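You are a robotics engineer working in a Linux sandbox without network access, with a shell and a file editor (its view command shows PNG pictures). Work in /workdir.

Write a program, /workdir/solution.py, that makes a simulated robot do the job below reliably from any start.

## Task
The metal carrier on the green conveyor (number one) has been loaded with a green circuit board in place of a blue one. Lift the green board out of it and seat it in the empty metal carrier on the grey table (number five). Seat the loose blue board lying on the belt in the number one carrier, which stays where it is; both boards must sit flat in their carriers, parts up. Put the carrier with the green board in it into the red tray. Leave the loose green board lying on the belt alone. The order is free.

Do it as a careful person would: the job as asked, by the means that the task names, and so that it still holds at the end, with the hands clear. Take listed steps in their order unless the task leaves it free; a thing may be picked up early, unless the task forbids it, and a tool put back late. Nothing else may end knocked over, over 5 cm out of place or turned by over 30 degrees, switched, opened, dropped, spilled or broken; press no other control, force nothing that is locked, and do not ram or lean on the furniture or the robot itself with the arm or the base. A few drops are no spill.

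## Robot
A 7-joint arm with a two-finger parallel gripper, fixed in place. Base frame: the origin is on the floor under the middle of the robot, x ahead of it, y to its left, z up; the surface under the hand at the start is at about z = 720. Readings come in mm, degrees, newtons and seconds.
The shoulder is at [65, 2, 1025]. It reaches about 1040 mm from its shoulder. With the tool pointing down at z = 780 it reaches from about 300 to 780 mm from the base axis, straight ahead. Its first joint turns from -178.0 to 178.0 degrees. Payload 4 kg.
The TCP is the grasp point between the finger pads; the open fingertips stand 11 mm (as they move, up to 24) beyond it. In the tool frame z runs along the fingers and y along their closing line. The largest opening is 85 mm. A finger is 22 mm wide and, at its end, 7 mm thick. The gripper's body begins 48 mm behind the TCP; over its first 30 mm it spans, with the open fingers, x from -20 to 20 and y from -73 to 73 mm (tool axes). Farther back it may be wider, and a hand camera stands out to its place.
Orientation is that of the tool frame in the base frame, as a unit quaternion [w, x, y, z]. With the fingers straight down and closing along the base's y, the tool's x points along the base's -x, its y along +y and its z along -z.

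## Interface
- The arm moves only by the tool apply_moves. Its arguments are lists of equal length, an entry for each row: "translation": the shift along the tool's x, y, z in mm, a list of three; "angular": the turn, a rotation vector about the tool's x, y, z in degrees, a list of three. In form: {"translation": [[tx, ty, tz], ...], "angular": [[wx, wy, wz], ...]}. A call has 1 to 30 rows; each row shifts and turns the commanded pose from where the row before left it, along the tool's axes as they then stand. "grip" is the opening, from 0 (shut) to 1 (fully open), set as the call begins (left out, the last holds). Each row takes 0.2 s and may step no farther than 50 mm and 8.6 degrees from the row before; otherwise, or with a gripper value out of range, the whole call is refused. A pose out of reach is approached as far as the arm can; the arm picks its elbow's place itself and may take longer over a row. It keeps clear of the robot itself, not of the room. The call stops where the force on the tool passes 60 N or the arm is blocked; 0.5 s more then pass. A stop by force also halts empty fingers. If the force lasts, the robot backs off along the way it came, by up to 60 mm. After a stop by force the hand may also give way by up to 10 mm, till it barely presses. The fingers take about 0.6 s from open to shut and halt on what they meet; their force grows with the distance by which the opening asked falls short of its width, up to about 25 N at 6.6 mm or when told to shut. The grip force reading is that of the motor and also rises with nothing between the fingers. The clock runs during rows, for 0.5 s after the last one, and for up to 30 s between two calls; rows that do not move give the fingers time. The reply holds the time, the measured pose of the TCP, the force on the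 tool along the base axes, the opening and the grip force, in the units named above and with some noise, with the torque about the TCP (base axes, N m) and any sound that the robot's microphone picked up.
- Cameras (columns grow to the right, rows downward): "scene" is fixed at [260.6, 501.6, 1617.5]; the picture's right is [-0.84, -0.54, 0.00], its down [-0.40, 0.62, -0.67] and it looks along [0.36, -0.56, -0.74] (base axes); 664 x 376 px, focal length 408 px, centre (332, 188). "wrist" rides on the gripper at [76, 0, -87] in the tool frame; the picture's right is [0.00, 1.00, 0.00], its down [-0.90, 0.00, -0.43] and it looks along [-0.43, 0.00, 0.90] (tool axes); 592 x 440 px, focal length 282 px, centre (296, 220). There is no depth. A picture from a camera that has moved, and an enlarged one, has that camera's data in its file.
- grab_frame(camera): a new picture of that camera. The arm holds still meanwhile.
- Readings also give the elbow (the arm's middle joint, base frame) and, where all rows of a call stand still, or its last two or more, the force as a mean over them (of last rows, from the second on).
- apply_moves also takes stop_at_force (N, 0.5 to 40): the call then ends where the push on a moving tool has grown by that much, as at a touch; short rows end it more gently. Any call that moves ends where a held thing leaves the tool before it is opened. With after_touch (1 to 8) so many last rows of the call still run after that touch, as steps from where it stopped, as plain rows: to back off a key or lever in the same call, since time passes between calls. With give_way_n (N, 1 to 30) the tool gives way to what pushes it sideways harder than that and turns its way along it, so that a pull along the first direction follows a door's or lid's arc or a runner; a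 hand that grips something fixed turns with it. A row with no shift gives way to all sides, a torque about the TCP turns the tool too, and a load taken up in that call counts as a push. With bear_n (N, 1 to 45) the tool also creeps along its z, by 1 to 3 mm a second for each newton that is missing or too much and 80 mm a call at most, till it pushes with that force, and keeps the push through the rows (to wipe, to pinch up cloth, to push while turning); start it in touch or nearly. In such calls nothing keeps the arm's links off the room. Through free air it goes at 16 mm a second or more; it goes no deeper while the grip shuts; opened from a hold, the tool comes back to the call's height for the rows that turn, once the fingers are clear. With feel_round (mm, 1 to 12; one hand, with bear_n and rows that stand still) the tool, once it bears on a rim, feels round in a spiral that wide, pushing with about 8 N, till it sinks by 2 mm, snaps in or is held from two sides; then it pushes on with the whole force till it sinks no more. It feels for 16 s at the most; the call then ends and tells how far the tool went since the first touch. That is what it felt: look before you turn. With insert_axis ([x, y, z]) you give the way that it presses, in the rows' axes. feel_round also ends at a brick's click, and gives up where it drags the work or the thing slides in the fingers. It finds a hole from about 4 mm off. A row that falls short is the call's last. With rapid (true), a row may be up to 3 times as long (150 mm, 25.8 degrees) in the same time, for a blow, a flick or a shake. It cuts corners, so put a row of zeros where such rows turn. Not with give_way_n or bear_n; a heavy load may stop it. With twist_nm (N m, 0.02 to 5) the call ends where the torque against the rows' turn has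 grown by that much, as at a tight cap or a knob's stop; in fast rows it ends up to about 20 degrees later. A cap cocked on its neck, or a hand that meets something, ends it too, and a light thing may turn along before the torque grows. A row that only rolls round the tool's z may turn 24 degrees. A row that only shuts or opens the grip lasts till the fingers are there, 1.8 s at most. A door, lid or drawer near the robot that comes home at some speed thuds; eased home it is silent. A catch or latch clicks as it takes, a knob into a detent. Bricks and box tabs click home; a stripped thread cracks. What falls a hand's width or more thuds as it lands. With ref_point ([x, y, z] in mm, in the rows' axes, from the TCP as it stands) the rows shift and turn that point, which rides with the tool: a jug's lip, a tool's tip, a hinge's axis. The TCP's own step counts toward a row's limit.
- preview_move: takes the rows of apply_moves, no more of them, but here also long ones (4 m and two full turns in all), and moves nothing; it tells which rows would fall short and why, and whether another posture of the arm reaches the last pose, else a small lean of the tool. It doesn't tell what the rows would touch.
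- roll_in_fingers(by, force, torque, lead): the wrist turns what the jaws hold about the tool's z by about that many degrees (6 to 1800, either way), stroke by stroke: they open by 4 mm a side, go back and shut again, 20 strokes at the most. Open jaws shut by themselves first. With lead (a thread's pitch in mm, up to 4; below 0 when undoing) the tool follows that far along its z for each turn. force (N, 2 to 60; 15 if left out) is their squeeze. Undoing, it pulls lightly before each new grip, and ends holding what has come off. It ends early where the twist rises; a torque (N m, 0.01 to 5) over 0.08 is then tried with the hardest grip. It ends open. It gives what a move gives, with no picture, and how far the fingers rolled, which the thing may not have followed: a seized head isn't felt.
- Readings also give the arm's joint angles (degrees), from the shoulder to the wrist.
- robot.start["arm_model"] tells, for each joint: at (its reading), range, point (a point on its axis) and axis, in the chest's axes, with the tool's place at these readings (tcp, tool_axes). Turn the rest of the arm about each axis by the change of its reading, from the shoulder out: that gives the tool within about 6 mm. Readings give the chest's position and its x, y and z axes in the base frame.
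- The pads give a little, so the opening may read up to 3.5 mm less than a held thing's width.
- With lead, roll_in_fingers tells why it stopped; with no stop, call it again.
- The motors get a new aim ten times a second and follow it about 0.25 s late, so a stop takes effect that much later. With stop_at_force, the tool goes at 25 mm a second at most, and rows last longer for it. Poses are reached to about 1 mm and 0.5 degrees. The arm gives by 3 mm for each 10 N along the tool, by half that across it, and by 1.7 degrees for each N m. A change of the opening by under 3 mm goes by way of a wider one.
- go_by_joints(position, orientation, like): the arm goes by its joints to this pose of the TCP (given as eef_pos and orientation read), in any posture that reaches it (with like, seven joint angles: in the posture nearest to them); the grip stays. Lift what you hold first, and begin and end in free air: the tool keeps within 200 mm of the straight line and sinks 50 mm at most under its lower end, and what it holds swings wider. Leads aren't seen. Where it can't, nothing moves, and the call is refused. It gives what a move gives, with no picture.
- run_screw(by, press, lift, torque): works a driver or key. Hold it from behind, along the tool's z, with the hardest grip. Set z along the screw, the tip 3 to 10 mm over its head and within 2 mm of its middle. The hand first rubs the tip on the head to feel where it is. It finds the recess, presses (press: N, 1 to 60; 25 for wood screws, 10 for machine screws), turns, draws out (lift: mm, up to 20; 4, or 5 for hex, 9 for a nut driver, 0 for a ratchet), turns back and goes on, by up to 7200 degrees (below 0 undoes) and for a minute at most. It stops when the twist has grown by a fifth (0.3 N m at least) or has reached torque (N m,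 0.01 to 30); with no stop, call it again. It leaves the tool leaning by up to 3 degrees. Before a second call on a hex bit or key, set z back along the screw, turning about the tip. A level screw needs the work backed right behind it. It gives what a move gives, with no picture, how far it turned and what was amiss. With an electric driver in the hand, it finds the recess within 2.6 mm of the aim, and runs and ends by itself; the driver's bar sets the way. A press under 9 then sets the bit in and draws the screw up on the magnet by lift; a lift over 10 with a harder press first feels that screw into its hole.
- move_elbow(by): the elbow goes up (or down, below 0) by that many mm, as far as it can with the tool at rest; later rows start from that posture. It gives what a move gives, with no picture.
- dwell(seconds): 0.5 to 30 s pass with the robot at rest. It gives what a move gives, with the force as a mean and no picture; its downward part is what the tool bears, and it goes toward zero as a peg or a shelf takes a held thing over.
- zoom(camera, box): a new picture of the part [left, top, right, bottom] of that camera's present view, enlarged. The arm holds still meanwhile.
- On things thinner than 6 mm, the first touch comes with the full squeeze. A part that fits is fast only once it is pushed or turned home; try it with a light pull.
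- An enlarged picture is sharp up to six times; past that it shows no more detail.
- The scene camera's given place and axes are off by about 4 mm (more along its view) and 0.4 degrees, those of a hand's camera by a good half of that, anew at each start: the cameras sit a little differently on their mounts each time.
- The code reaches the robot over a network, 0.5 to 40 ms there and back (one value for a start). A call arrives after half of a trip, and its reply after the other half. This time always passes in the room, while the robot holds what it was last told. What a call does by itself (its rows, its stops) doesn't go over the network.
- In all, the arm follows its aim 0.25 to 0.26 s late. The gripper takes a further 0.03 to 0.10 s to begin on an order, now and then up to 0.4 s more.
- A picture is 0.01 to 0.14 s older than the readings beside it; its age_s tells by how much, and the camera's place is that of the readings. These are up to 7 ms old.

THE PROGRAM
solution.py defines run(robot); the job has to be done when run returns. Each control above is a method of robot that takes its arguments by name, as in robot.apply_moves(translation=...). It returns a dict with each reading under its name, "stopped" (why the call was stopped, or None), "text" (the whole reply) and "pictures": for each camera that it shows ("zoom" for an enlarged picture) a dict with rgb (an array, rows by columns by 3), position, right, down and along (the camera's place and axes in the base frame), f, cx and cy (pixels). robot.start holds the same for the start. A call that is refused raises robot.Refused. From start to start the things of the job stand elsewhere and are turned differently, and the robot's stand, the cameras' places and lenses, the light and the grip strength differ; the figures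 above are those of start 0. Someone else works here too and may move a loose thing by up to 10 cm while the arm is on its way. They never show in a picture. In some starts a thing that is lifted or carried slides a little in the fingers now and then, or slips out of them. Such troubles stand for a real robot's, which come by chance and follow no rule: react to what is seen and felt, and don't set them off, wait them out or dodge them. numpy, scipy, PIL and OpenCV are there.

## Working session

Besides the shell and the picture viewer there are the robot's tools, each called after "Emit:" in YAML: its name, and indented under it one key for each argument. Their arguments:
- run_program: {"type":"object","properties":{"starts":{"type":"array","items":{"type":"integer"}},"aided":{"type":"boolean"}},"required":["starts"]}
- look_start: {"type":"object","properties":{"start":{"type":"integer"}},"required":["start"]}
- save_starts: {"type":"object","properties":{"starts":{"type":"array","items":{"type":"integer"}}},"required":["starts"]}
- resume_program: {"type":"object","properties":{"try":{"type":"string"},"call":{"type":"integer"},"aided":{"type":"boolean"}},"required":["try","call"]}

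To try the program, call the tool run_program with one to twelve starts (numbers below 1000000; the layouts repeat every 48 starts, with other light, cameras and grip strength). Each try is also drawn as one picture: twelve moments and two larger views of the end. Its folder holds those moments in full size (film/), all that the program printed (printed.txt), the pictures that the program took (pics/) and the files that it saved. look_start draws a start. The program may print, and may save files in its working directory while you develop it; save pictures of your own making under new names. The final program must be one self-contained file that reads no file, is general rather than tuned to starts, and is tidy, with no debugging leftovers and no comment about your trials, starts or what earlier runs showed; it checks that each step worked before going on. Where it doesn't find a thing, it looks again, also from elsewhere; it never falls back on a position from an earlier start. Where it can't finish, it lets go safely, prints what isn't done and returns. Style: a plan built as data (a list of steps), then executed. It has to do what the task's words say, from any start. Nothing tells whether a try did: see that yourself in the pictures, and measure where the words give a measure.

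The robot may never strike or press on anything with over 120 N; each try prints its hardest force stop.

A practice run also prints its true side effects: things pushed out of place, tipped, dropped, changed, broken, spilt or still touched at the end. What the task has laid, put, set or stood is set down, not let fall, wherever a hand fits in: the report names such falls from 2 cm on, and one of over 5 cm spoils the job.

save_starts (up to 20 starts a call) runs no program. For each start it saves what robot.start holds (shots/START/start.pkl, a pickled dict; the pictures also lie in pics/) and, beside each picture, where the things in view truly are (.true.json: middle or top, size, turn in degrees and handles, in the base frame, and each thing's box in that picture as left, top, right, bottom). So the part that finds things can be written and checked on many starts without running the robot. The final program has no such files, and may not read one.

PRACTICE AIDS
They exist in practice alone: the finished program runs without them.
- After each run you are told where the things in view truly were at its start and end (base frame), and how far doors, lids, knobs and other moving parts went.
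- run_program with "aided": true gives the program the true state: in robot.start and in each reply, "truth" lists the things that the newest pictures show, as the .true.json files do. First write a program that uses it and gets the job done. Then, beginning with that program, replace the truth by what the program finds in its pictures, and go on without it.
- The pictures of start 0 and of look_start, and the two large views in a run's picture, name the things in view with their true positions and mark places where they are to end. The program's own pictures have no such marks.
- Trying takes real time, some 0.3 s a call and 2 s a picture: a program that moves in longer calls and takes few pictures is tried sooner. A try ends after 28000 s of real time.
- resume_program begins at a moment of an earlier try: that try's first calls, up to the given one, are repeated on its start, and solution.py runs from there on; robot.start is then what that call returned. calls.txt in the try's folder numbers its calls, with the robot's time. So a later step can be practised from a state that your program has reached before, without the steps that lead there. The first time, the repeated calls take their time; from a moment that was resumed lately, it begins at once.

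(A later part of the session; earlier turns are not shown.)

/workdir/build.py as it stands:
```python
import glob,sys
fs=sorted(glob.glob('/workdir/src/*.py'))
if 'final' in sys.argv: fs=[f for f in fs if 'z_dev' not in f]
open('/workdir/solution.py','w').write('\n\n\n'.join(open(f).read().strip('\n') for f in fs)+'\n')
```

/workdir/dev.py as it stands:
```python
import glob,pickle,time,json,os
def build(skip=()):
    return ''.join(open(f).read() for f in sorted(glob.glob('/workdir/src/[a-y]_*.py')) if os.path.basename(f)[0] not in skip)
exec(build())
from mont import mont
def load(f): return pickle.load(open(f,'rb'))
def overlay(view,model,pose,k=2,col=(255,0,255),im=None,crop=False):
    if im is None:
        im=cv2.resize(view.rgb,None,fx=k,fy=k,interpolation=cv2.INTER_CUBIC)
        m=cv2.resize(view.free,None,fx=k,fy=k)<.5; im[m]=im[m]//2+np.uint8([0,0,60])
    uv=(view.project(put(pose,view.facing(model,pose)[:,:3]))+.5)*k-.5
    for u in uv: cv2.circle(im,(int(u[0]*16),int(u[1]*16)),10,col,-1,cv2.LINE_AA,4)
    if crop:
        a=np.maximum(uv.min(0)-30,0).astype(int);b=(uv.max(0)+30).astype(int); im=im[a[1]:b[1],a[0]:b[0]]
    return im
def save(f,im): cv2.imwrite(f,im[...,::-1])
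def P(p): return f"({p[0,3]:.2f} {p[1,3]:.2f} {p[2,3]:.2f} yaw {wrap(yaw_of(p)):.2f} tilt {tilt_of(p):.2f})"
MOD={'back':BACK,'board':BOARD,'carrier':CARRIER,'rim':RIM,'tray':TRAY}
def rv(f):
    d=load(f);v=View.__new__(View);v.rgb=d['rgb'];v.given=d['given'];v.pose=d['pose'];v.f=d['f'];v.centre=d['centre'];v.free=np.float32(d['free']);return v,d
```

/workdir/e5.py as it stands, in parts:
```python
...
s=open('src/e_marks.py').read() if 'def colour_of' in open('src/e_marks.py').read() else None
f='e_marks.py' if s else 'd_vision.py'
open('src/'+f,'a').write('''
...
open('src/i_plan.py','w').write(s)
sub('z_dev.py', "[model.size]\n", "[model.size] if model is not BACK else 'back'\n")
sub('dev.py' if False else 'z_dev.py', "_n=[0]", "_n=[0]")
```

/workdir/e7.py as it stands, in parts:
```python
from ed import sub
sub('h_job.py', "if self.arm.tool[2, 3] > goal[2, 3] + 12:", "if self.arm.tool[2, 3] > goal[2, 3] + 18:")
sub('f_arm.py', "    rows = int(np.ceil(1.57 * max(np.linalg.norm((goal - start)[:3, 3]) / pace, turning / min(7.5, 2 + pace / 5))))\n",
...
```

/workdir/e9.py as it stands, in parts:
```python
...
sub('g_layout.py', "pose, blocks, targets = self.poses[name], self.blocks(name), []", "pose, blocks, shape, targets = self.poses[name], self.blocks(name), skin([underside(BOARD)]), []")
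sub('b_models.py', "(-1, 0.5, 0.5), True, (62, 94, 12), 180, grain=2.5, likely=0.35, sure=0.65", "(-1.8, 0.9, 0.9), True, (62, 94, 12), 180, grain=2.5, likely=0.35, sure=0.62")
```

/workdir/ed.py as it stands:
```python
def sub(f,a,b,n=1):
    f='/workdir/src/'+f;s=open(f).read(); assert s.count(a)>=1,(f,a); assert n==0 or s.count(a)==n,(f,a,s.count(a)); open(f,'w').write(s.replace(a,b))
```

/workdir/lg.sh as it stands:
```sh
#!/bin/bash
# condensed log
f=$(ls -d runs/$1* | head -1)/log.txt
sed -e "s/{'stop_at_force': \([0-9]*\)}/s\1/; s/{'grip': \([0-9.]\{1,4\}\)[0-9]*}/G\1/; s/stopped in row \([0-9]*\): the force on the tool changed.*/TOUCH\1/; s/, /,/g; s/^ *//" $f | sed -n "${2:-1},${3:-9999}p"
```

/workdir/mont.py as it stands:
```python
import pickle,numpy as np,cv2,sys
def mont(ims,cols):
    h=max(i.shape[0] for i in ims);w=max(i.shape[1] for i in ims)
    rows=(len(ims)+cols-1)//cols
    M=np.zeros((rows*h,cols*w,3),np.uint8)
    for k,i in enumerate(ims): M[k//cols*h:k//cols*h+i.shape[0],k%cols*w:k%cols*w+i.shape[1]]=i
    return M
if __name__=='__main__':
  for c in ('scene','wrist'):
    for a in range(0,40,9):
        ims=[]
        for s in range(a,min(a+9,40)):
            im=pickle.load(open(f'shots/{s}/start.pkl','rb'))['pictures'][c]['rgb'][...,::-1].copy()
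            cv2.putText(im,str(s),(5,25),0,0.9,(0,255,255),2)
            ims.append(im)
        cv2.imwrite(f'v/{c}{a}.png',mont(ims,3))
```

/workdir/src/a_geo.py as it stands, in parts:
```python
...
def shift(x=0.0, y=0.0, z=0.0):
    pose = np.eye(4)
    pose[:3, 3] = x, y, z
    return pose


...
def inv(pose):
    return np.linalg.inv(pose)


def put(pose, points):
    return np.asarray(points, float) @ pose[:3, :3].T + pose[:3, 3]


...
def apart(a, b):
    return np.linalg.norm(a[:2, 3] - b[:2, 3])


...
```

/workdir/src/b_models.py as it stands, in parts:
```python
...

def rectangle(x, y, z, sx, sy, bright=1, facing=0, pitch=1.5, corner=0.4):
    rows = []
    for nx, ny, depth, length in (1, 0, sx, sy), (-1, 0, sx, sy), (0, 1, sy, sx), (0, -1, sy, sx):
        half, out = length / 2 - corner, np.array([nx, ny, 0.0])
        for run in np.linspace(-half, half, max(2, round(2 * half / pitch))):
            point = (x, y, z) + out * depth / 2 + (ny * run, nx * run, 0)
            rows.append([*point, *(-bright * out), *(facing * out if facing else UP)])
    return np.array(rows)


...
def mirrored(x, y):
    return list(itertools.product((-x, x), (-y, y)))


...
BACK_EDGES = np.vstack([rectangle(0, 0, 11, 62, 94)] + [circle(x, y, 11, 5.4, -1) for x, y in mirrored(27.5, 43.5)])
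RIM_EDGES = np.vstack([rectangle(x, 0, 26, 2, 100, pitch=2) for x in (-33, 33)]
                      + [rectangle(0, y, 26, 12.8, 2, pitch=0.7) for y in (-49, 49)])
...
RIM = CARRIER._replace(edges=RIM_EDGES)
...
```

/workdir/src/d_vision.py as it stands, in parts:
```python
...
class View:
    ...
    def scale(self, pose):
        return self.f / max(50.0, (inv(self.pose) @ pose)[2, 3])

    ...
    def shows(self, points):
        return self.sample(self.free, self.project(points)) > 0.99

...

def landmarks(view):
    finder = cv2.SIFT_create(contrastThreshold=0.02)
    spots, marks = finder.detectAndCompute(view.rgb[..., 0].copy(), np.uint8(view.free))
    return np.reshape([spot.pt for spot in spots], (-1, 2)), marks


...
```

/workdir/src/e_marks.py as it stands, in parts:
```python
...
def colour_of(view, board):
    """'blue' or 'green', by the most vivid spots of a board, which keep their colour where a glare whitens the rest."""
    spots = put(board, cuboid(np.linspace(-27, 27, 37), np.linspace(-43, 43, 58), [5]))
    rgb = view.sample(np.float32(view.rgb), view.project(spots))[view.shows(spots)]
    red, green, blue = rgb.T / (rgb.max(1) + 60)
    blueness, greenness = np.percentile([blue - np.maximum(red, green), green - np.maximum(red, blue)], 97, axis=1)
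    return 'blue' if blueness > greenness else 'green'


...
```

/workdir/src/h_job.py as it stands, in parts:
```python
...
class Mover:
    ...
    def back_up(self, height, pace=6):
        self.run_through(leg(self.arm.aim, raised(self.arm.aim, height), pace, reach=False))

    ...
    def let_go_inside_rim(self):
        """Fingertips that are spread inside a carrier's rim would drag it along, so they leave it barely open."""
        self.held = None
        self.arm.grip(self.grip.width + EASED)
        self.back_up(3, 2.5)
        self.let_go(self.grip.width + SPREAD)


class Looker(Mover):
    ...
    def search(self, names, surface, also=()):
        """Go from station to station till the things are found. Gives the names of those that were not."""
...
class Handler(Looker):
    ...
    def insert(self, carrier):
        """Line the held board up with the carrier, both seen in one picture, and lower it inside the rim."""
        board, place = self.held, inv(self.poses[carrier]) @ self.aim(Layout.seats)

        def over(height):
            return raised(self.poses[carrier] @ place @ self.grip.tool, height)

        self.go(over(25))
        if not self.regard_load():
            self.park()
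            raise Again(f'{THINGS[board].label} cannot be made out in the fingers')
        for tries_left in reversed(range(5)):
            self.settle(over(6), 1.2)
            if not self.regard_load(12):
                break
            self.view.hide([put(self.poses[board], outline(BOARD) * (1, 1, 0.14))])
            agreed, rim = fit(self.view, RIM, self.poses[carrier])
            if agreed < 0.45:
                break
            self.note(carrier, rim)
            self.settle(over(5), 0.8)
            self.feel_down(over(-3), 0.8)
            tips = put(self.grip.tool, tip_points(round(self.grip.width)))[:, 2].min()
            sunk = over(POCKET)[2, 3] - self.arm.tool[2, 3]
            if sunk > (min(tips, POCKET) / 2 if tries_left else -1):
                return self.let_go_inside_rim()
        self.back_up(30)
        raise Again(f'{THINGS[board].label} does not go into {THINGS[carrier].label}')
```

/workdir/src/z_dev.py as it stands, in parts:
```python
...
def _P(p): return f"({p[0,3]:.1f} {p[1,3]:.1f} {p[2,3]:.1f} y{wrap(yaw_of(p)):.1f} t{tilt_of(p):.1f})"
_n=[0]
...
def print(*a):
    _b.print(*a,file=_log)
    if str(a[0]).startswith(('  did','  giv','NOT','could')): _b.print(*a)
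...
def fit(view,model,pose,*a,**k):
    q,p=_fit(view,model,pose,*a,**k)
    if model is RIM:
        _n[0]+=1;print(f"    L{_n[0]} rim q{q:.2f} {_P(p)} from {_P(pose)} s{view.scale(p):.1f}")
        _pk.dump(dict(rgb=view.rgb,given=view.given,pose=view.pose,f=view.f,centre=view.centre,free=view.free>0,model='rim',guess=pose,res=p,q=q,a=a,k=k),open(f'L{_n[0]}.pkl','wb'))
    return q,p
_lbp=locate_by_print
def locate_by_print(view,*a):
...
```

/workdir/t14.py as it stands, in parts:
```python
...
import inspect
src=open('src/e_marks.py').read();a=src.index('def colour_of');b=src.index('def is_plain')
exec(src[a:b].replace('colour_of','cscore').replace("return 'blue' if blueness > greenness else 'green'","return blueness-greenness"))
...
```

View /workdir/v/a.png

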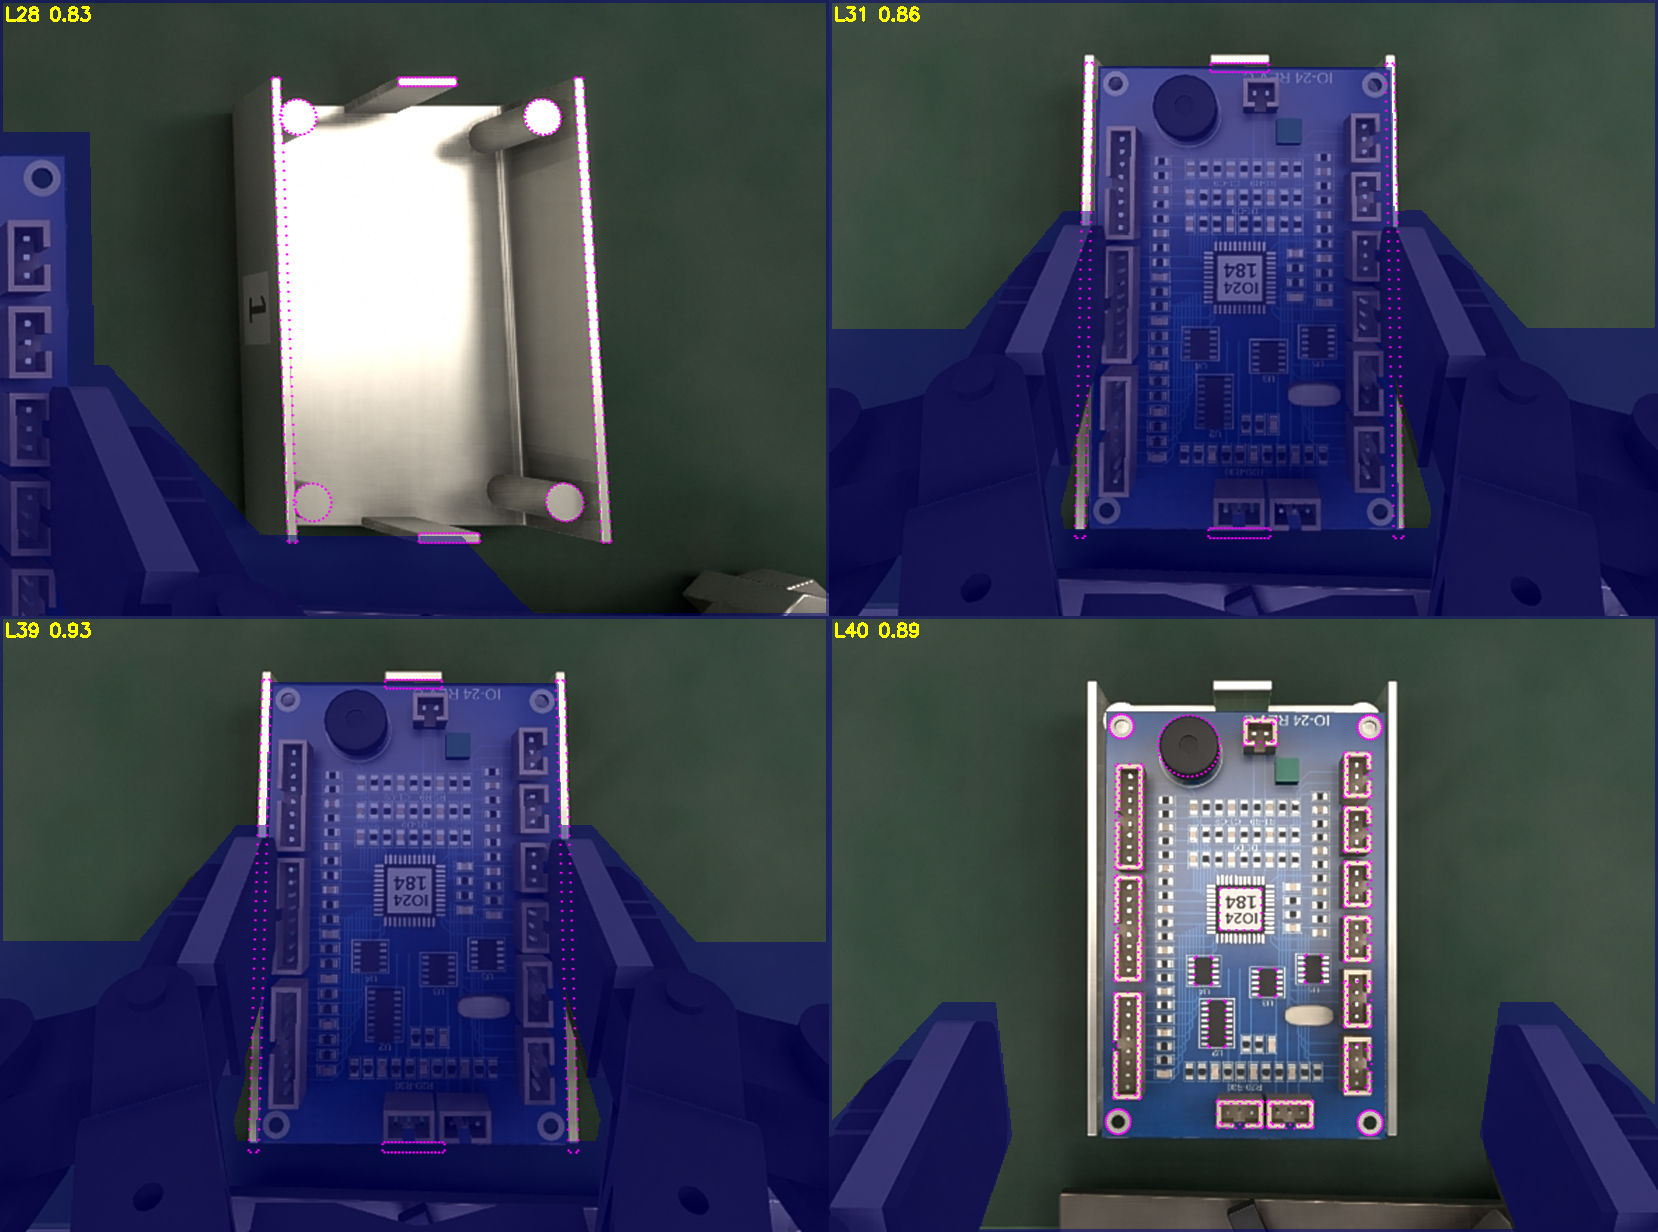

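```bash
cd /workdir; cat > t15.py <<'E'
from dev import *
def fit_rim(view, guess):
    def support(result):
        agreed, pose = result
        return (agreed - 0.5) * view.shows(put(pose, RIM.edges[:, :3])).sum() - apart(pose, guess)
    fits=[fit(view, RIM, guess @ shift(*way)) for way in ((0, 0), (0, -1.5), (0, 1.5), (-1.5, 0), (1.5, 0))]
    return max(fits,key=support),[(round(support(f),1),(inv(guess)@f[1])[:2,3].round(1).tolist()) for f in fits]
n=0
for f in sorted(glob.glob('runs/0[12]*/L*.pkl')):
    if f<'runs/014': continue
    v,d=rv(f)
    if d['model']!='rim' or d['a']!=(): continue
    n+=1
    (q,p),s=fit_rim(v,d['guess'])
    q0,p0=fit(v,RIM,d['guess'])
    if apart(p,p0)>0.5: print(f,round(q0,2),round(q,2),(inv(p0)@p)[:2,3].round(1),s)
print(n)
E
time python3 t15.py
```

```text
runs/016_start25/L30.pkl 0.65 0.85 [0. 2.] [(np.float64(20.8), [-0.4, -0.8]), (np.float64(21.7), [-0.4, -0.8]), (np.float64(49.5), [-0.3, 1.1]), (np.float64(-16.1), [-2.4, -0.8]), (np.float64(-6.9), [1.7, -0.8])]
runs/020_start68/L17.pkl 0.67 0.79 [ 0. -2.] [(np.float64(24.0), [-0.5, 0.7]), (np.float64(41.4), [-0.5, -1.3]), (np.float64(24.0), [-0.5, 0.7]), (np.float64(24.0), [-0.5, 0.7]), (np.float64(-1.5), [1.4, 0.7])]
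runs/025_start53/L13.pkl 0.76 0.79 [ 0.  -1.8] [(np.float64(33.0), [-0.1, 0.0]), (np.float64(35.3), [-0.1, -1.8]), (np.float64(26.8), [-0.1, 1.9]), (np.float64(-3.1), [-2.0, 0.2]), (np.float64(6.0), [1.9, -0.1])]
runs/025_start55/L31.pkl 0.86 0.91 [0.  1.9] [(np.float64(38.5), [-0.2, -0.8]), (np.float64(38.5), [-0.2, -0.8]), (np.float64(53.9), [-0.2, 1.1]), (np.float64(4.8), [-2.1, -0.8]), (np.float64(13.6), [1.8, -0.8])]
runs/025_start55/L33.pkl 0.92 0.98 [0.  1.9] [(np.float64(35.9), [-0.1, -0.2]), (np.float64(24.1), [-0.1, -1.8]), (np.float64(51.3), [-0.1, 1.8]), (np.float64(4.9), [-2.1, -0.2]), (np.float64(7.2), [1.9, -0.2])]
runs/025_start55/L35.pkl 0.91 0.96 [0.  1.9] [(np.float64(45.9), [0.0, -0.1]), (np.float64(32.7), [0.0, -2.5]), (np.float64(60.2), [0.0, 1.9]), (np.float64(15.6), [-2.0, -0.1]), (np.float64(1.5), [2.0, -0.1])]
runs/025_start55/L37.pkl 0.92 0.96 [0.  1.9] [(np.float64(44.2), [0.1, 0.1]), (np.float64(30.7), [0.1, -1.9]), (np.float64(57.9), [0.1, 2.0]), (np.float64(14.5), [-1.9, 0.1]), (np.float64(3.5), [2.1, 0.1])]
runs/025_start55/L39.pkl 0.93 0.95 [-0.   1.9] [(np.float64(33.3), [-0.2, -0.0]), (np.float64(23.1), [-0.2, -0.8]), (np.float64(43.5), [-0.2, 1.9]), (np.float64(5.1), [-2.2, 0.0]), (np.float64(3.2), [1.8, 0.0])]
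runs/025_start55/L46.pkl 0.92 0.97 [0.  1.9] [(np.float64(32.3), [-0.2, -0.8]), (np.float64(24.6), [-0.2, -1.8]), (np.float64(47.0), [-0.2, 1.1]), (np.float64(3.5), [-2.2, -0.8]), (np.float64(2.2), [1.9, -0.8])]
runs/025_start55/L48.pkl 0.66 0.87 [0. 2.] [(np.float64(22.7), [-0.1, -0.2]), (np.float64(14.2), [-0.1, -1.5]), (np.float64(48.4), [-0.1, 1.8]), (np.float64(-10.1), [-2.1, -0.2]), (np.float64(-11.9), [1.8, -0.1])]
runs/025_start55/L50.pkl 0.83 0.9 [0.  1.9] [(np.float64(32.6), [0.0, -0.0]), (np.float64(21.4), [0.0, -2.1]), (np.float64(42.7), [0.0, 1.8]), (np.float64(3.3), [-2.0, -0.0]), (np.float64(-0.7), [2.0, -0.0])]
runs/025_start55/L52.pkl 0.88 0.94 [0. 2.] [(np.float64(45.7), [-0.1, -0.2]), (np.float64(37.1), [-0.1, -1.1]), (np.float64(61.6), [-0.1, 1.8]), (np.float64(13.8), [-2.1, -0.1]), (np.float64(-2.3), [1.8, -0.2])]
128
real	0m24.847s
user	0m22.939s
sys	0m1.100s
```

```bash
cd /workdir; cat >> t15.py <<'E'
E
python3 - <<'E'
from dev import *
src=open('t15.py').read();exec(src[src.index('def fit_rim'):src.index('n=0')])
ims=[]
for f in ['runs/016_start25/L30.pkl','runs/020_start68/L17.pkl','runs/025_start53/L13.pkl']:
    v,d=rv(f);(q,p),s=fit_rim(v,d['guess']);q0,p0=fit(v,RIM,d['guess'])
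    for pp,t in (p0,'old'),(p,'new'):
        im=overlay(v,RIM,pp,2.5,crop=True);im=im[:330];im=cv2.resize(im,(700,330));cv2.putText(im,f[5:]+' '+t,(5,320),0,.6,(255,255,0),2);ims.append(im)
save('v/a.png',mont(ims,2))
E
./lg.sh 025_start53 | grep -A8 '^L13' | cut -c1-140
```

```text
L13 rim q0.76 (461.1 -27.5 720.0 y-26.2 t0.0) from (461.1 -27.5 720.0 y-26.3 t0.0) s2.9
#35 t88 n1 s5 [461.0,-30.5,774.6] F[-1.1,-0.2,-0.5] g53.8 q[-14,40,13,121,-64,37,145]  
#36 t89 n1 s5 [460.7,-29.4,774.3] F[0.4,0.6,-0.3] g53.8 q[-14,39,13,121,-64,37,145]  
#37 t92 n16 s3 [461.1,-29.6,769.7] F[0.0,-0.1,1.3] g53.8 q[-14,40,12,121,-64,37,146] TOUCH11
#38 t93 n3 G0.67 [460.6,-29.7,769.4] F[-0.4,1.2,0.9] g57.8 q[-14,40,12,122,-65,37,147]  
#39 t94 n2  [460.4,-29.8,772.7] F[0.3,0.9,-0.4] g57.8 q[-14,40,13,121,-64,37,146]  
#40 t96 n3 G0.79 [460.4,-29.8,772.7] F[0.2,0.2,0.3] g68.5 q[-14,40,13,121,-64,37,146]  
#41 t98 n10  [460.5,-28.9,807.7] F[0.5,0.7,0.2] g68.5 q[-12,35,15,121,-58,41,138]  
#42 t99 n3  [449.1,-53.4,831.0] F[0.5,-1.1,0.1] g68.5 q[-15,32,18,120,-53,46,137]  
```

View /workdir/v/a.png

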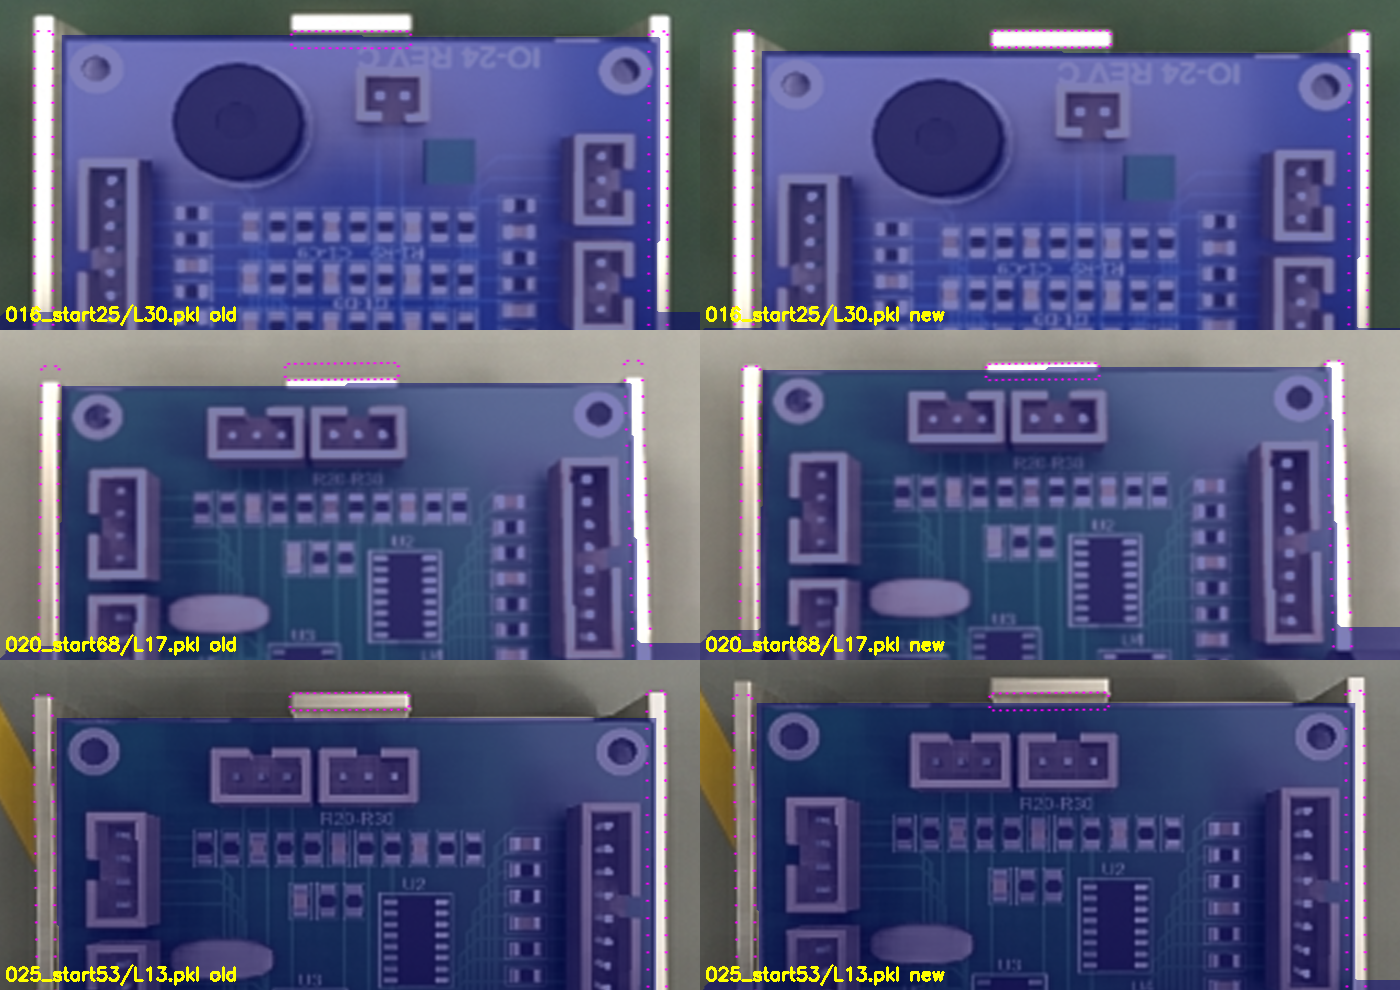

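```bash
cd /workdir; python3 - <<'E'
from ed import sub
sub('b_models.py','pitch=1.5, corner=0.4):','pitch=1.5, corner=0.4, fewest=2):')
sub('b_models.py','max(2, round(2 * half / pitch))','max(fewest, round(2 * half / pitch))')
sub('b_models.py','rectangle(x, 0, 26, 2, 100, pitch=2) for','rectangle(x, 0, 26, 2, 100, pitch=2, fewest=6) for')
sub('d_vision.py','''def landmarks(view):''','''def locate_rim(view, guess):
    """Fit a carrier's rim from several starts, as its inner and outer edges are easily taken for each other."""
    def support(result):
        agreed, pose = result
        return (agreed - 0.5) * view.shows(put(pose, RIM.edges[:, :3])).sum() - 3 * apart(pose, guess)

    return max((fit(view, RIM, guess @ shift(*way)) for way in ((0, 0), *mirrored(1.2, 1.4))), key=support)


def landmarks(view):''')
sub('h_job.py','agreed, rim = fit(self.view, RIM, self.poses[carrier])','agreed, rim = locate_rim(self.view, self.poses[carrier])')
E
cat > t15.py <<'E'
from dev import *
n=0;M=[]
for f in sorted(glob.glob('runs/0[12]*/L*.pkl')):
    if f<'runs/014': continue
    v,d=rv(f)
    if d['model']!='rim' or d['a']!=(): continue
    n+=1
    q,p=locate_rim(v,d['guess']);q0,p0=d['q'],d['res']
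    S=lambda r:(r[0]-.5)*v.shows(put(r[1],RIM.edges[:,:3])).sum()
    alt=[fit(v,RIM,p@shift(y=y)) for y in(-2,2)];alt=[S(a) for a in alt if apart(a[1],p)>1]
    m=S((q,p))-max(alt,default=-99);M.append((round(m,1),f[5:],round(q,2)))
    if apart(p,p0)>0.4: print(f,round(q0,2),round(q,2),(inv(p0)@p)[:2,3].round(1),round(m,1))
print(n,sorted(M)[:10],min(m[2] for m in M))
E
time python3 t15.py
```

```text
runs/016_start25/L30.pkl 0.65 0.81 [0.  1.9] 28.5
runs/020_start68/L17.pkl 0.67 0.76 [ 0. -2.] 26.2
runs/025_start55/L31.pkl 0.86 0.93 [0.  1.9] 24.9
runs/025_start55/L37.pkl 0.92 0.97 [0.  1.9] 23.1
runs/025_start55/L39.pkl 0.93 0.96 [0.  1.9] 19.8
runs/025_start55/L46.pkl 0.92 0.94 [0.  1.9] 23.0
runs/025_start57/L32.pkl 0.71 0.69 [-0.   0.5] 4.6
128 [(np.float64(-43.6), '025_start55/L48.pkl', 0.6), (np.float64(-33.5), '025_start55/L52.pkl', 0.83), (np.float64(-27.4), '025_start55/L33.pkl', 0.85), (np.float64(-22.7), '025_start55/L35.pkl', 0.86), (np.float64(-6.9), '025_start55/L50.pkl', 0.71), (np.float64(3.3), '015_start9/L14.pkl', 0.65), (np.float64(4.6), '025_start57/L32.pkl', 0.69), (np.float64(5.0), '017_start21/L57.pkl', 0.82), (np.float64(8.2), '019_start34/L30.pkl', 0.85), (np.float64(8.2), '025_start59/L16.pkl', 0.65)] 0.6
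real	0m29.639s
user	0m27.988s
sys	0m0.896s
```

```bash
cd /workdir; python3 - <<'E'
from ed import sub
sub('d_vision.py','''    return max((fit(view, RIM, guess @ shift(*way)) for way in ((0, 0), *mirrored(1.2, 1.4))), key=support)
''','''    starts = (guess @ shift(x, y) for x, y in itertools.product((0, -1.6, 1.6), repeat=2))
    return max((fit(view, RIM, start) for start in starts), key=support)
''')
E
time python3 t15.py
cat > t16.py <<'E'
# carrier/board shift on release vs. lift
import glob,re,numpy as np
for f in sorted(glob.glob('runs/0[12]*/log.txt')):
    if f<'runs/017': continue
    L=open(f).read().split('\n')
    for i,l in enumerate(L):
        if re.search(r"'grip': 0\.6[5-8]",l) and ' n2 ' in L[i+1]:
            pos=lambda s:np.array(eval(re.search(r'\[[-\d., ]+\]',s).group()))
            a,b,c,t=pos(l),pos(L[i+1]),pos(L[i+2]),pos(L[i-1])
            rim=[x for x in L[:i] if ' rim ' in x][-1]
            nx=[x for x in L[i:i+12] if ' rim ' in x]
            if not nx: continue
            g=lambda s:np.array([float(v) for v in re.search(r'\(([-\d.]+) ([-\d.]+) ([-\d.]+)',s).groups()])
            d=g(nx[0])-g(rim)
            print(f[5:-8],'belt' if a[2]>850 else 'tab ',f'lift {b[2]-t[2]:.1f} {c[2]-t[2]:.1f} shift {np.hypot(*d[:2]):.1f}')
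E
python3 t16.py | sort -k7 -n -r | awk 'NR<=22{print} {n++; if($7>1.5)k++} END{print n,k}'
```

```text
runs/016_start16/L29.pkl 0.64 0.54 [1.9 0. ] 12.3
runs/016_start25/L30.pkl 0.65 0.83 [0.  1.9] 30.9
runs/020_start68/L17.pkl 0.67 0.76 [ 0. -2.] 26.2
runs/025_start55/L31.pkl 0.86 0.93 [0.  1.9] 24.9
runs/025_start55/L33.pkl 0.92 0.98 [0.  1.9] 27.7
runs/025_start55/L35.pkl 0.91 0.97 [0.  1.9] 22.6
runs/025_start55/L37.pkl 0.92 0.97 [0.  1.9] 23.1
runs/025_start55/L39.pkl 0.93 0.96 [0.  1.9] 19.8
runs/025_start55/L46.pkl 0.92 0.94 [0.  1.9] 23.0
runs/025_start55/L48.pkl 0.66 0.89 [0.  1.9] 42.6
runs/025_start55/L50.pkl 0.83 0.76 [0.  1.8] 8.5
runs/025_start55/L52.pkl 0.88 0.97 [0. 2.] 33.5
runs/025_start57/L32.pkl 0.71 0.69 [-0.   0.5] 3.2
128 [(np.float64(3.2), '025_start57/L32.pkl', 0.69), (np.float64(3.3), '015_start9/L14.pkl', 0.65), (np.float64(5.0), '017_start21/L57.pkl', 0.82), (np.float64(8.0), '025_start59/L16.pkl', 0.64), (np.float64(8.5), '019_start34/L30.pkl', 0.85), (np.float64(8.5), '025_start55/L50.pkl', 0.76), (np.float64(9.1), '016_start17/L35.pkl', 0.68), (np.float64(9.9), '019_start38/L37.pkl', 0.77), (np.float64(10.3), '024_start86/L85.pkl', 0.75), (np.float64(12.3), '016_start16/L29.pkl', 0.54)] 0.54
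025_start57 belt lift 2.6 2.5 shift 12.0
018_start28 tab  lift 3.2 3.0 shift 11.4
017_start27 belt lift 2.8 2.8 shift 7.2
020_start39 belt lift 2.5 2.6 shift 3.9
017_start21 belt lift 3.4 3.4 shift 3.3
025_start55 belt lift 3.1 3.1 shift 3.2
021_start86 tab  lift 3.0 3.0 shift 3.2
018_start28 belt lift 3.8 3.7 shift 3.2
024_start86 belt lift 3.2 3.3 shift 2.8
020_start50 belt lift 2.7 2.7 shift 2.8
019_start35 belt lift 3.1 3.2 shift 2.5
020_start87 belt lift 3.7 3.8 shift 2.3
020_start86 belt lift 3.4 2.4 shift 2.3
019_start38 belt lift 3.0 3.0 shift 2.3
018_start29 belt lift 3.6 3.6 shift 2.2
025_start51 belt lift 2.9 2.9 shift 2.1
025_start52 belt lift 3.4 3.4 shift 2.0
020_start68 tab  lift 3.4 3.4 shift 2.0
018_start32 belt lift 3.1 3.0 shift 2.0
025_start55 belt lift 5.2 4.0 shift 1.8
019_start34 belt lift 2.9 2.9 shift 1.8
017_start31 tab  lift 2.3 2.3 shift 1.8
69 24
real	0m43.266s
user	0m42.005s
sys	0m0.897s
```

```bash
cd /workdir; python3 - <<'E'
from dev import *
ims=[]
for f in ['runs/016_start16/L29.pkl','runs/025_start57/L32.pkl']:
    v,d=rv(f);q,p=locate_rim(v,d['guess']);q0,p0=d['q'],d['res']
    for x,y in itertools.product((0, -1.6, 1.6), repeat=2):
        a,pp=fit(v,RIM,d['guess']@shift(x,y));print(x,y,round(a,2),v.shows(put(pp,RIM.edges[:,:3])).sum(),(inv(d['guess'])@pp)[:2,3].round(1))
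    for pp,t in (p0,'old'),(p,'new'):
        im=overlay(v,RIM,pp,2.5,crop=True);im=im[:400];im=cv2.resize(im,(700,400));cv2.putText(im,f[5:]+' '+t,(5,390),0,.6,(255,255,0),2);ims.append(im)
save('v/a.png',mont(ims,2))
E
./lg.sh 016_start16 | grep -B6 -A8 '^L29' | cut -c1-140
```

```text
0 0 0.46 150 [-0.1 -0.1]
0 -1.6 0.5 155 [-0.1 -1.8]
0 1.6 0.46 151 [-0.1  1.9]
-1.6 0 0.53 145 [-1.9 -0. ]
-1.6 -1.6 0.48 152 [-1.9 -1.8]
-1.6 1.6 0.43 146 [-1.9  1.9]
1.6 0 0.54 112 [ 1.7 -0. ]
1.6 -1.6 0.44 120 [ 1.7 -1.8]
1.6 1.6 0.4 115 [1.7 1.9]
0 0 0.68 144 [0.1 0.2]
0 -1.6 0.59 154 [ 0.1 -1.5]
0 1.6 0.69 143 [0.1 0.3]
-1.6 0 0.51 137 [-1.9  0.4]
-1.6 -1.6 0.39 137 [-1.9 -1.5]
-1.6 1.6 0.38 111 [-1.9  2.3]
1.6 0 0.49 147 [2.1 0.4]
1.6 -1.6 0.42 141 [ 2.2 -1.5]
1.6 1.6 0.37 121 [2.2 2.3]
#98 t197 n9  [493.7,333.3,791.6] F[-0.2,0.7,-0.7] g53.6 q[49,49,38,101,-72,54,120]  
L27 board q0.86 (493.2 334.8 765.9 y-0.3 t0.2) from (493.2 335.2 766.8 y-0.3 t0.1) s3.1
INHAND True [ 0.09 -0.39 -0.95] [-0.21 -0.11 -0.  ]
#100 t199 n6 s5 [493.4,334.2,774.8] F[0.8,0.4,-0.9] g53.6 q[48,51,37,101,-74,52,122]  
L28 board q0.82 (493.0 335.6 749.0 y-0.4 t0.2) from (492.9 335.7 749.1 y-0.3 t0.2) s3.5
INHAND True [ 0.11 -0.1  -0.07] [ 0.    0.04 -0.02]
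L29 rim q0.64 (493.3 336.4 720.0 y-0.3 t0.0) from (493.5 336.4 720.0 y-0.2 t0.0) s2.9
#102 t200 n1 s5 [493.9,335.3,774.1] F[-0.2,-1.0,-0.4] g53.6 q[48,51,36,101,-74,52,122]  
#103 t203 n16 s3 [493.5,334.7,769.3] F[-1.2,-0.4,1.0] g53.6 q[47,51,36,101,-75,52,123] TOUCH13
#104 t205 n3 G0.66 [493.5,334.7,769.3] F[0.2,-0.1,0.9] g57.6 q[47,51,36,101,-75,52,123]  
#105 t206 n2  [493.7,334.5,772.4] F[0.1,-0.7,0.0] g57.6 q[48,51,36,101,-74,52,123]  
#106 t207 n3 G0.79 [493.7,334.5,772.7] F[0.2,-0.2,0.3] g67.6 q[48,51,36,101,-74,52,123]  
#107 t209 n10  [494.0,334.5,808.1] F[0.0,-0.4,-0.4] g67.6 q[48,47,38,100,-70,54,118]  
#108 t211 n5  [493.4,306.0,831.6] F[-0.3,0.3,-1.0] g67.6 q[47,44,40,102,-67,57,120]  
L30 board q0.86 (493.3 336.3 743.2 y-0.3 t0.0) from (493.2 336.3 743.5 y-0.3 t0.1) s3.2
```

View /workdir/v/a.png

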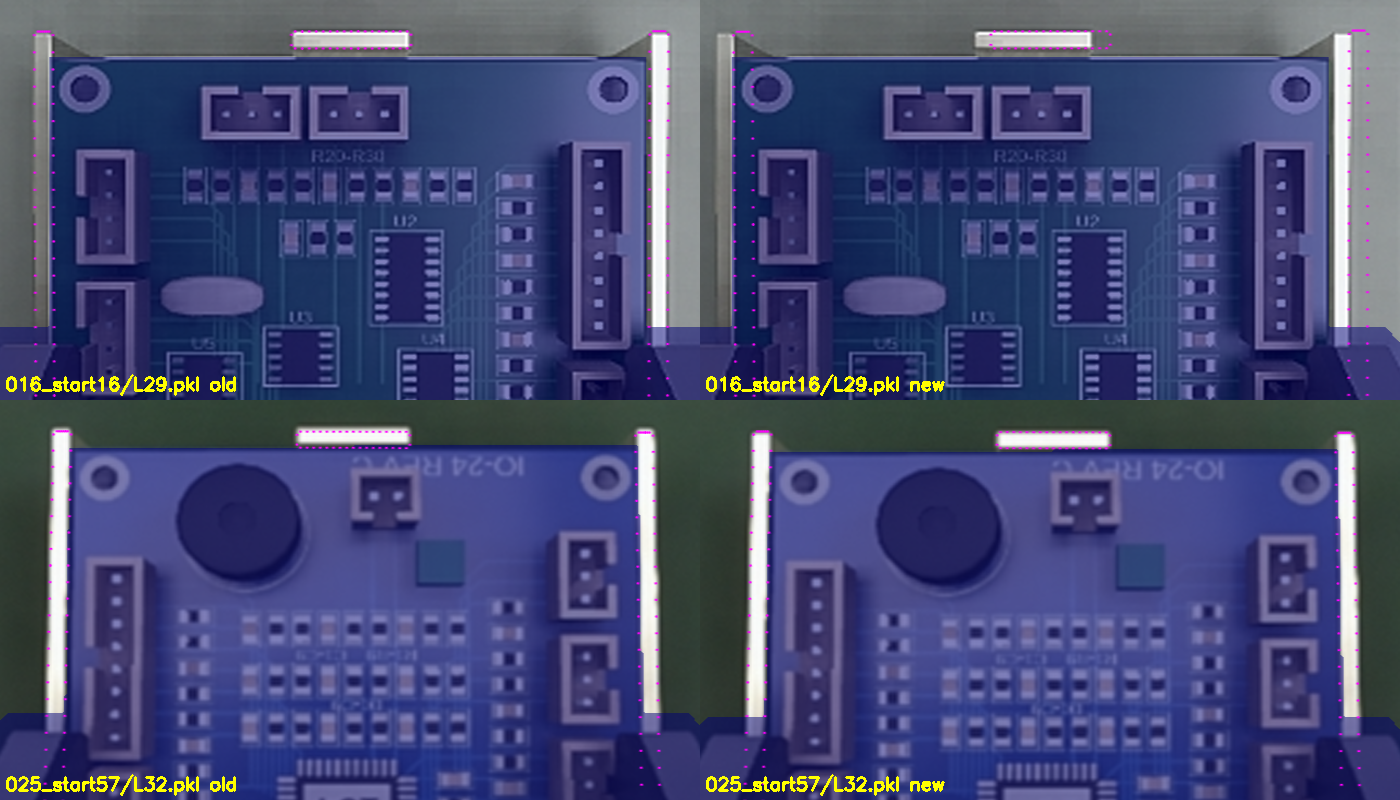

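```bash
cd /workdir; python3 - <<'E'
from ed import sub
sub('d_vision.py','''    starts = (guess @ shift(x, y) for x, y in itertools.product((0, -1.6, 1.6), repeat=2))
    return max((fit(view, RIM, start) for start in starts), key=support)
''','''    return max((fit(view, RIM._replace(slack=0.5), guess @ shift(y=y)) for y in (0, -1.6, 1.6)), key=support)
''')
sub('d_vision.py','''"""Fit a carrier's rim from several starts, as its inner and outer edges are easily taken for each other."""''','''"""Fit a carrier's rim from three guesses, as the inner and outer edge of its end tab are easily confused."""''')
sub('h_job.py','self.back_up(3, 2.5)','self.back_up(4.5, 2.5)')
E
cat > t15.py <<'E'
from dev import *
n=0;M=[];bad=[0,0];R5=RIM._replace(slack=.5)
for f in sorted(glob.glob('runs/0[12]*/L*.pkl')):
    if f<'runs/014': continue
    v,d=rv(f)
    if d['model']!='rim' or d['a']!=(): continue
    n+=1
    q,p=locate_rim(v,d['guess']);q0,p0=d['q'],d['res']
    S=lambda r:(r[0]-.5)*v.shows(put(r[1],RIM.edges[:,:3])).sum()
    alt=[fit(v,R5,p@shift(y=y)) for y in(-2,2)];alt=[S(a) for a in alt if apart(a[1],p)>1]
    m=S((q,p))-max(alt,default=-99);M.append((round(float(m),1),f[5:],round(q,2)))
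    if apart(p,p0)>0.4: print(f,round(q0,2),round(q,2),(inv(p0)@p)[:2,3].round(1),round(m,1))
    for x,y in (.6,1.3),(-.6,-1.3):
        g=p@shift(x,y);bad[0]+=apart(fit(v,RIM,g)[1],p)>.8;bad[1]+=apart(locate_rim(v,g)[1],p)>.8
print(n,sorted(M)[:8],min(m[2] for m in M),bad)
E
time python3 t15.py
```

```text
runs/016_start25/L30.pkl 0.65 0.98 [0.  1.9] 46.9
runs/020_start68/L17.pkl 0.67 0.87 [ 0. -2.] 31.3
runs/025_start55/L31.pkl 0.86 0.98 [0.  1.9] 23.8
runs/025_start55/L33.pkl 0.92 0.98 [0.  1.9] 27.7
runs/025_start55/L35.pkl 0.91 0.98 [0.  1.9] 21.9
runs/025_start55/L37.pkl 0.92 0.99 [0.  1.9] 23.0
runs/025_start55/L39.pkl 0.93 0.99 [0.  1.9] 22.6
runs/025_start55/L46.pkl 0.92 0.99 [0.  1.9] 28.0
runs/025_start55/L48.pkl 0.66 0.98 [0.  1.9] 29.7
runs/025_start55/L50.pkl 0.83 0.98 [0.  1.8] 34.4
runs/025_start55/L52.pkl 0.88 0.99 [0. 2.] 28.7
runs/025_start57/L32.pkl 0.71 0.91 [-0.   0.5] 25.8
128 [(4.6, '017_start21/L57.pkl', 0.96), (12.3, '019_start34/L30.pkl', 0.93), (12.5, '019_start37/L29.pkl', 1.0), (12.6, '018_start33/L19.pkl', 0.9), (13.8, '014_start36/L16.pkl', 0.82), (14.6, '025_start51/L104.pkl', 0.98), (16.5, '015_start6/L31.pkl', 0.99), (16.9, '021_start86/L20.pkl', 0.93)] 0.8 [np.int64(101), np.int64(0)]
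real	0m55.996s
user	0m53.346s
sys	0m1.334s
```

```bash
cd /workdir; python3 - <<'E'
from ed import sub
sub('e_marks.py','''    red, green, blue = rgb.T''','''    if not len(rgb):
        return None
    red, green, blue = rgb.T''')
sub('z_dev.py','''_lbp=locate_by_print''','''_lr=locate_rim
def locate_rim(view,pose):
    q,p=_lr(view,pose)
    _n[0]+=1;print(f"    L{_n[0]} rim q{q:.2f} {_P(p)} from {_P(pose)} s{view.scale(p):.1f}")
    _pk.dump(dict(rgb=view.rgb,given=view.given,pose=view.pose,f=view.f,centre=view.centre,free=view.free>0,model='rim',guess=pose,res=p,q=q,a=(),k={}),open(f'L{_n[0]}.pkl','wb'))
    return q,p
_lbp=locate_by_print''')
E
python3 build.py; awk 'length>120' src/[a-y]*.py; df -h /workdir | tail -1
```

```text
/dev/vda        252G  6.2G   75G   8% /
```

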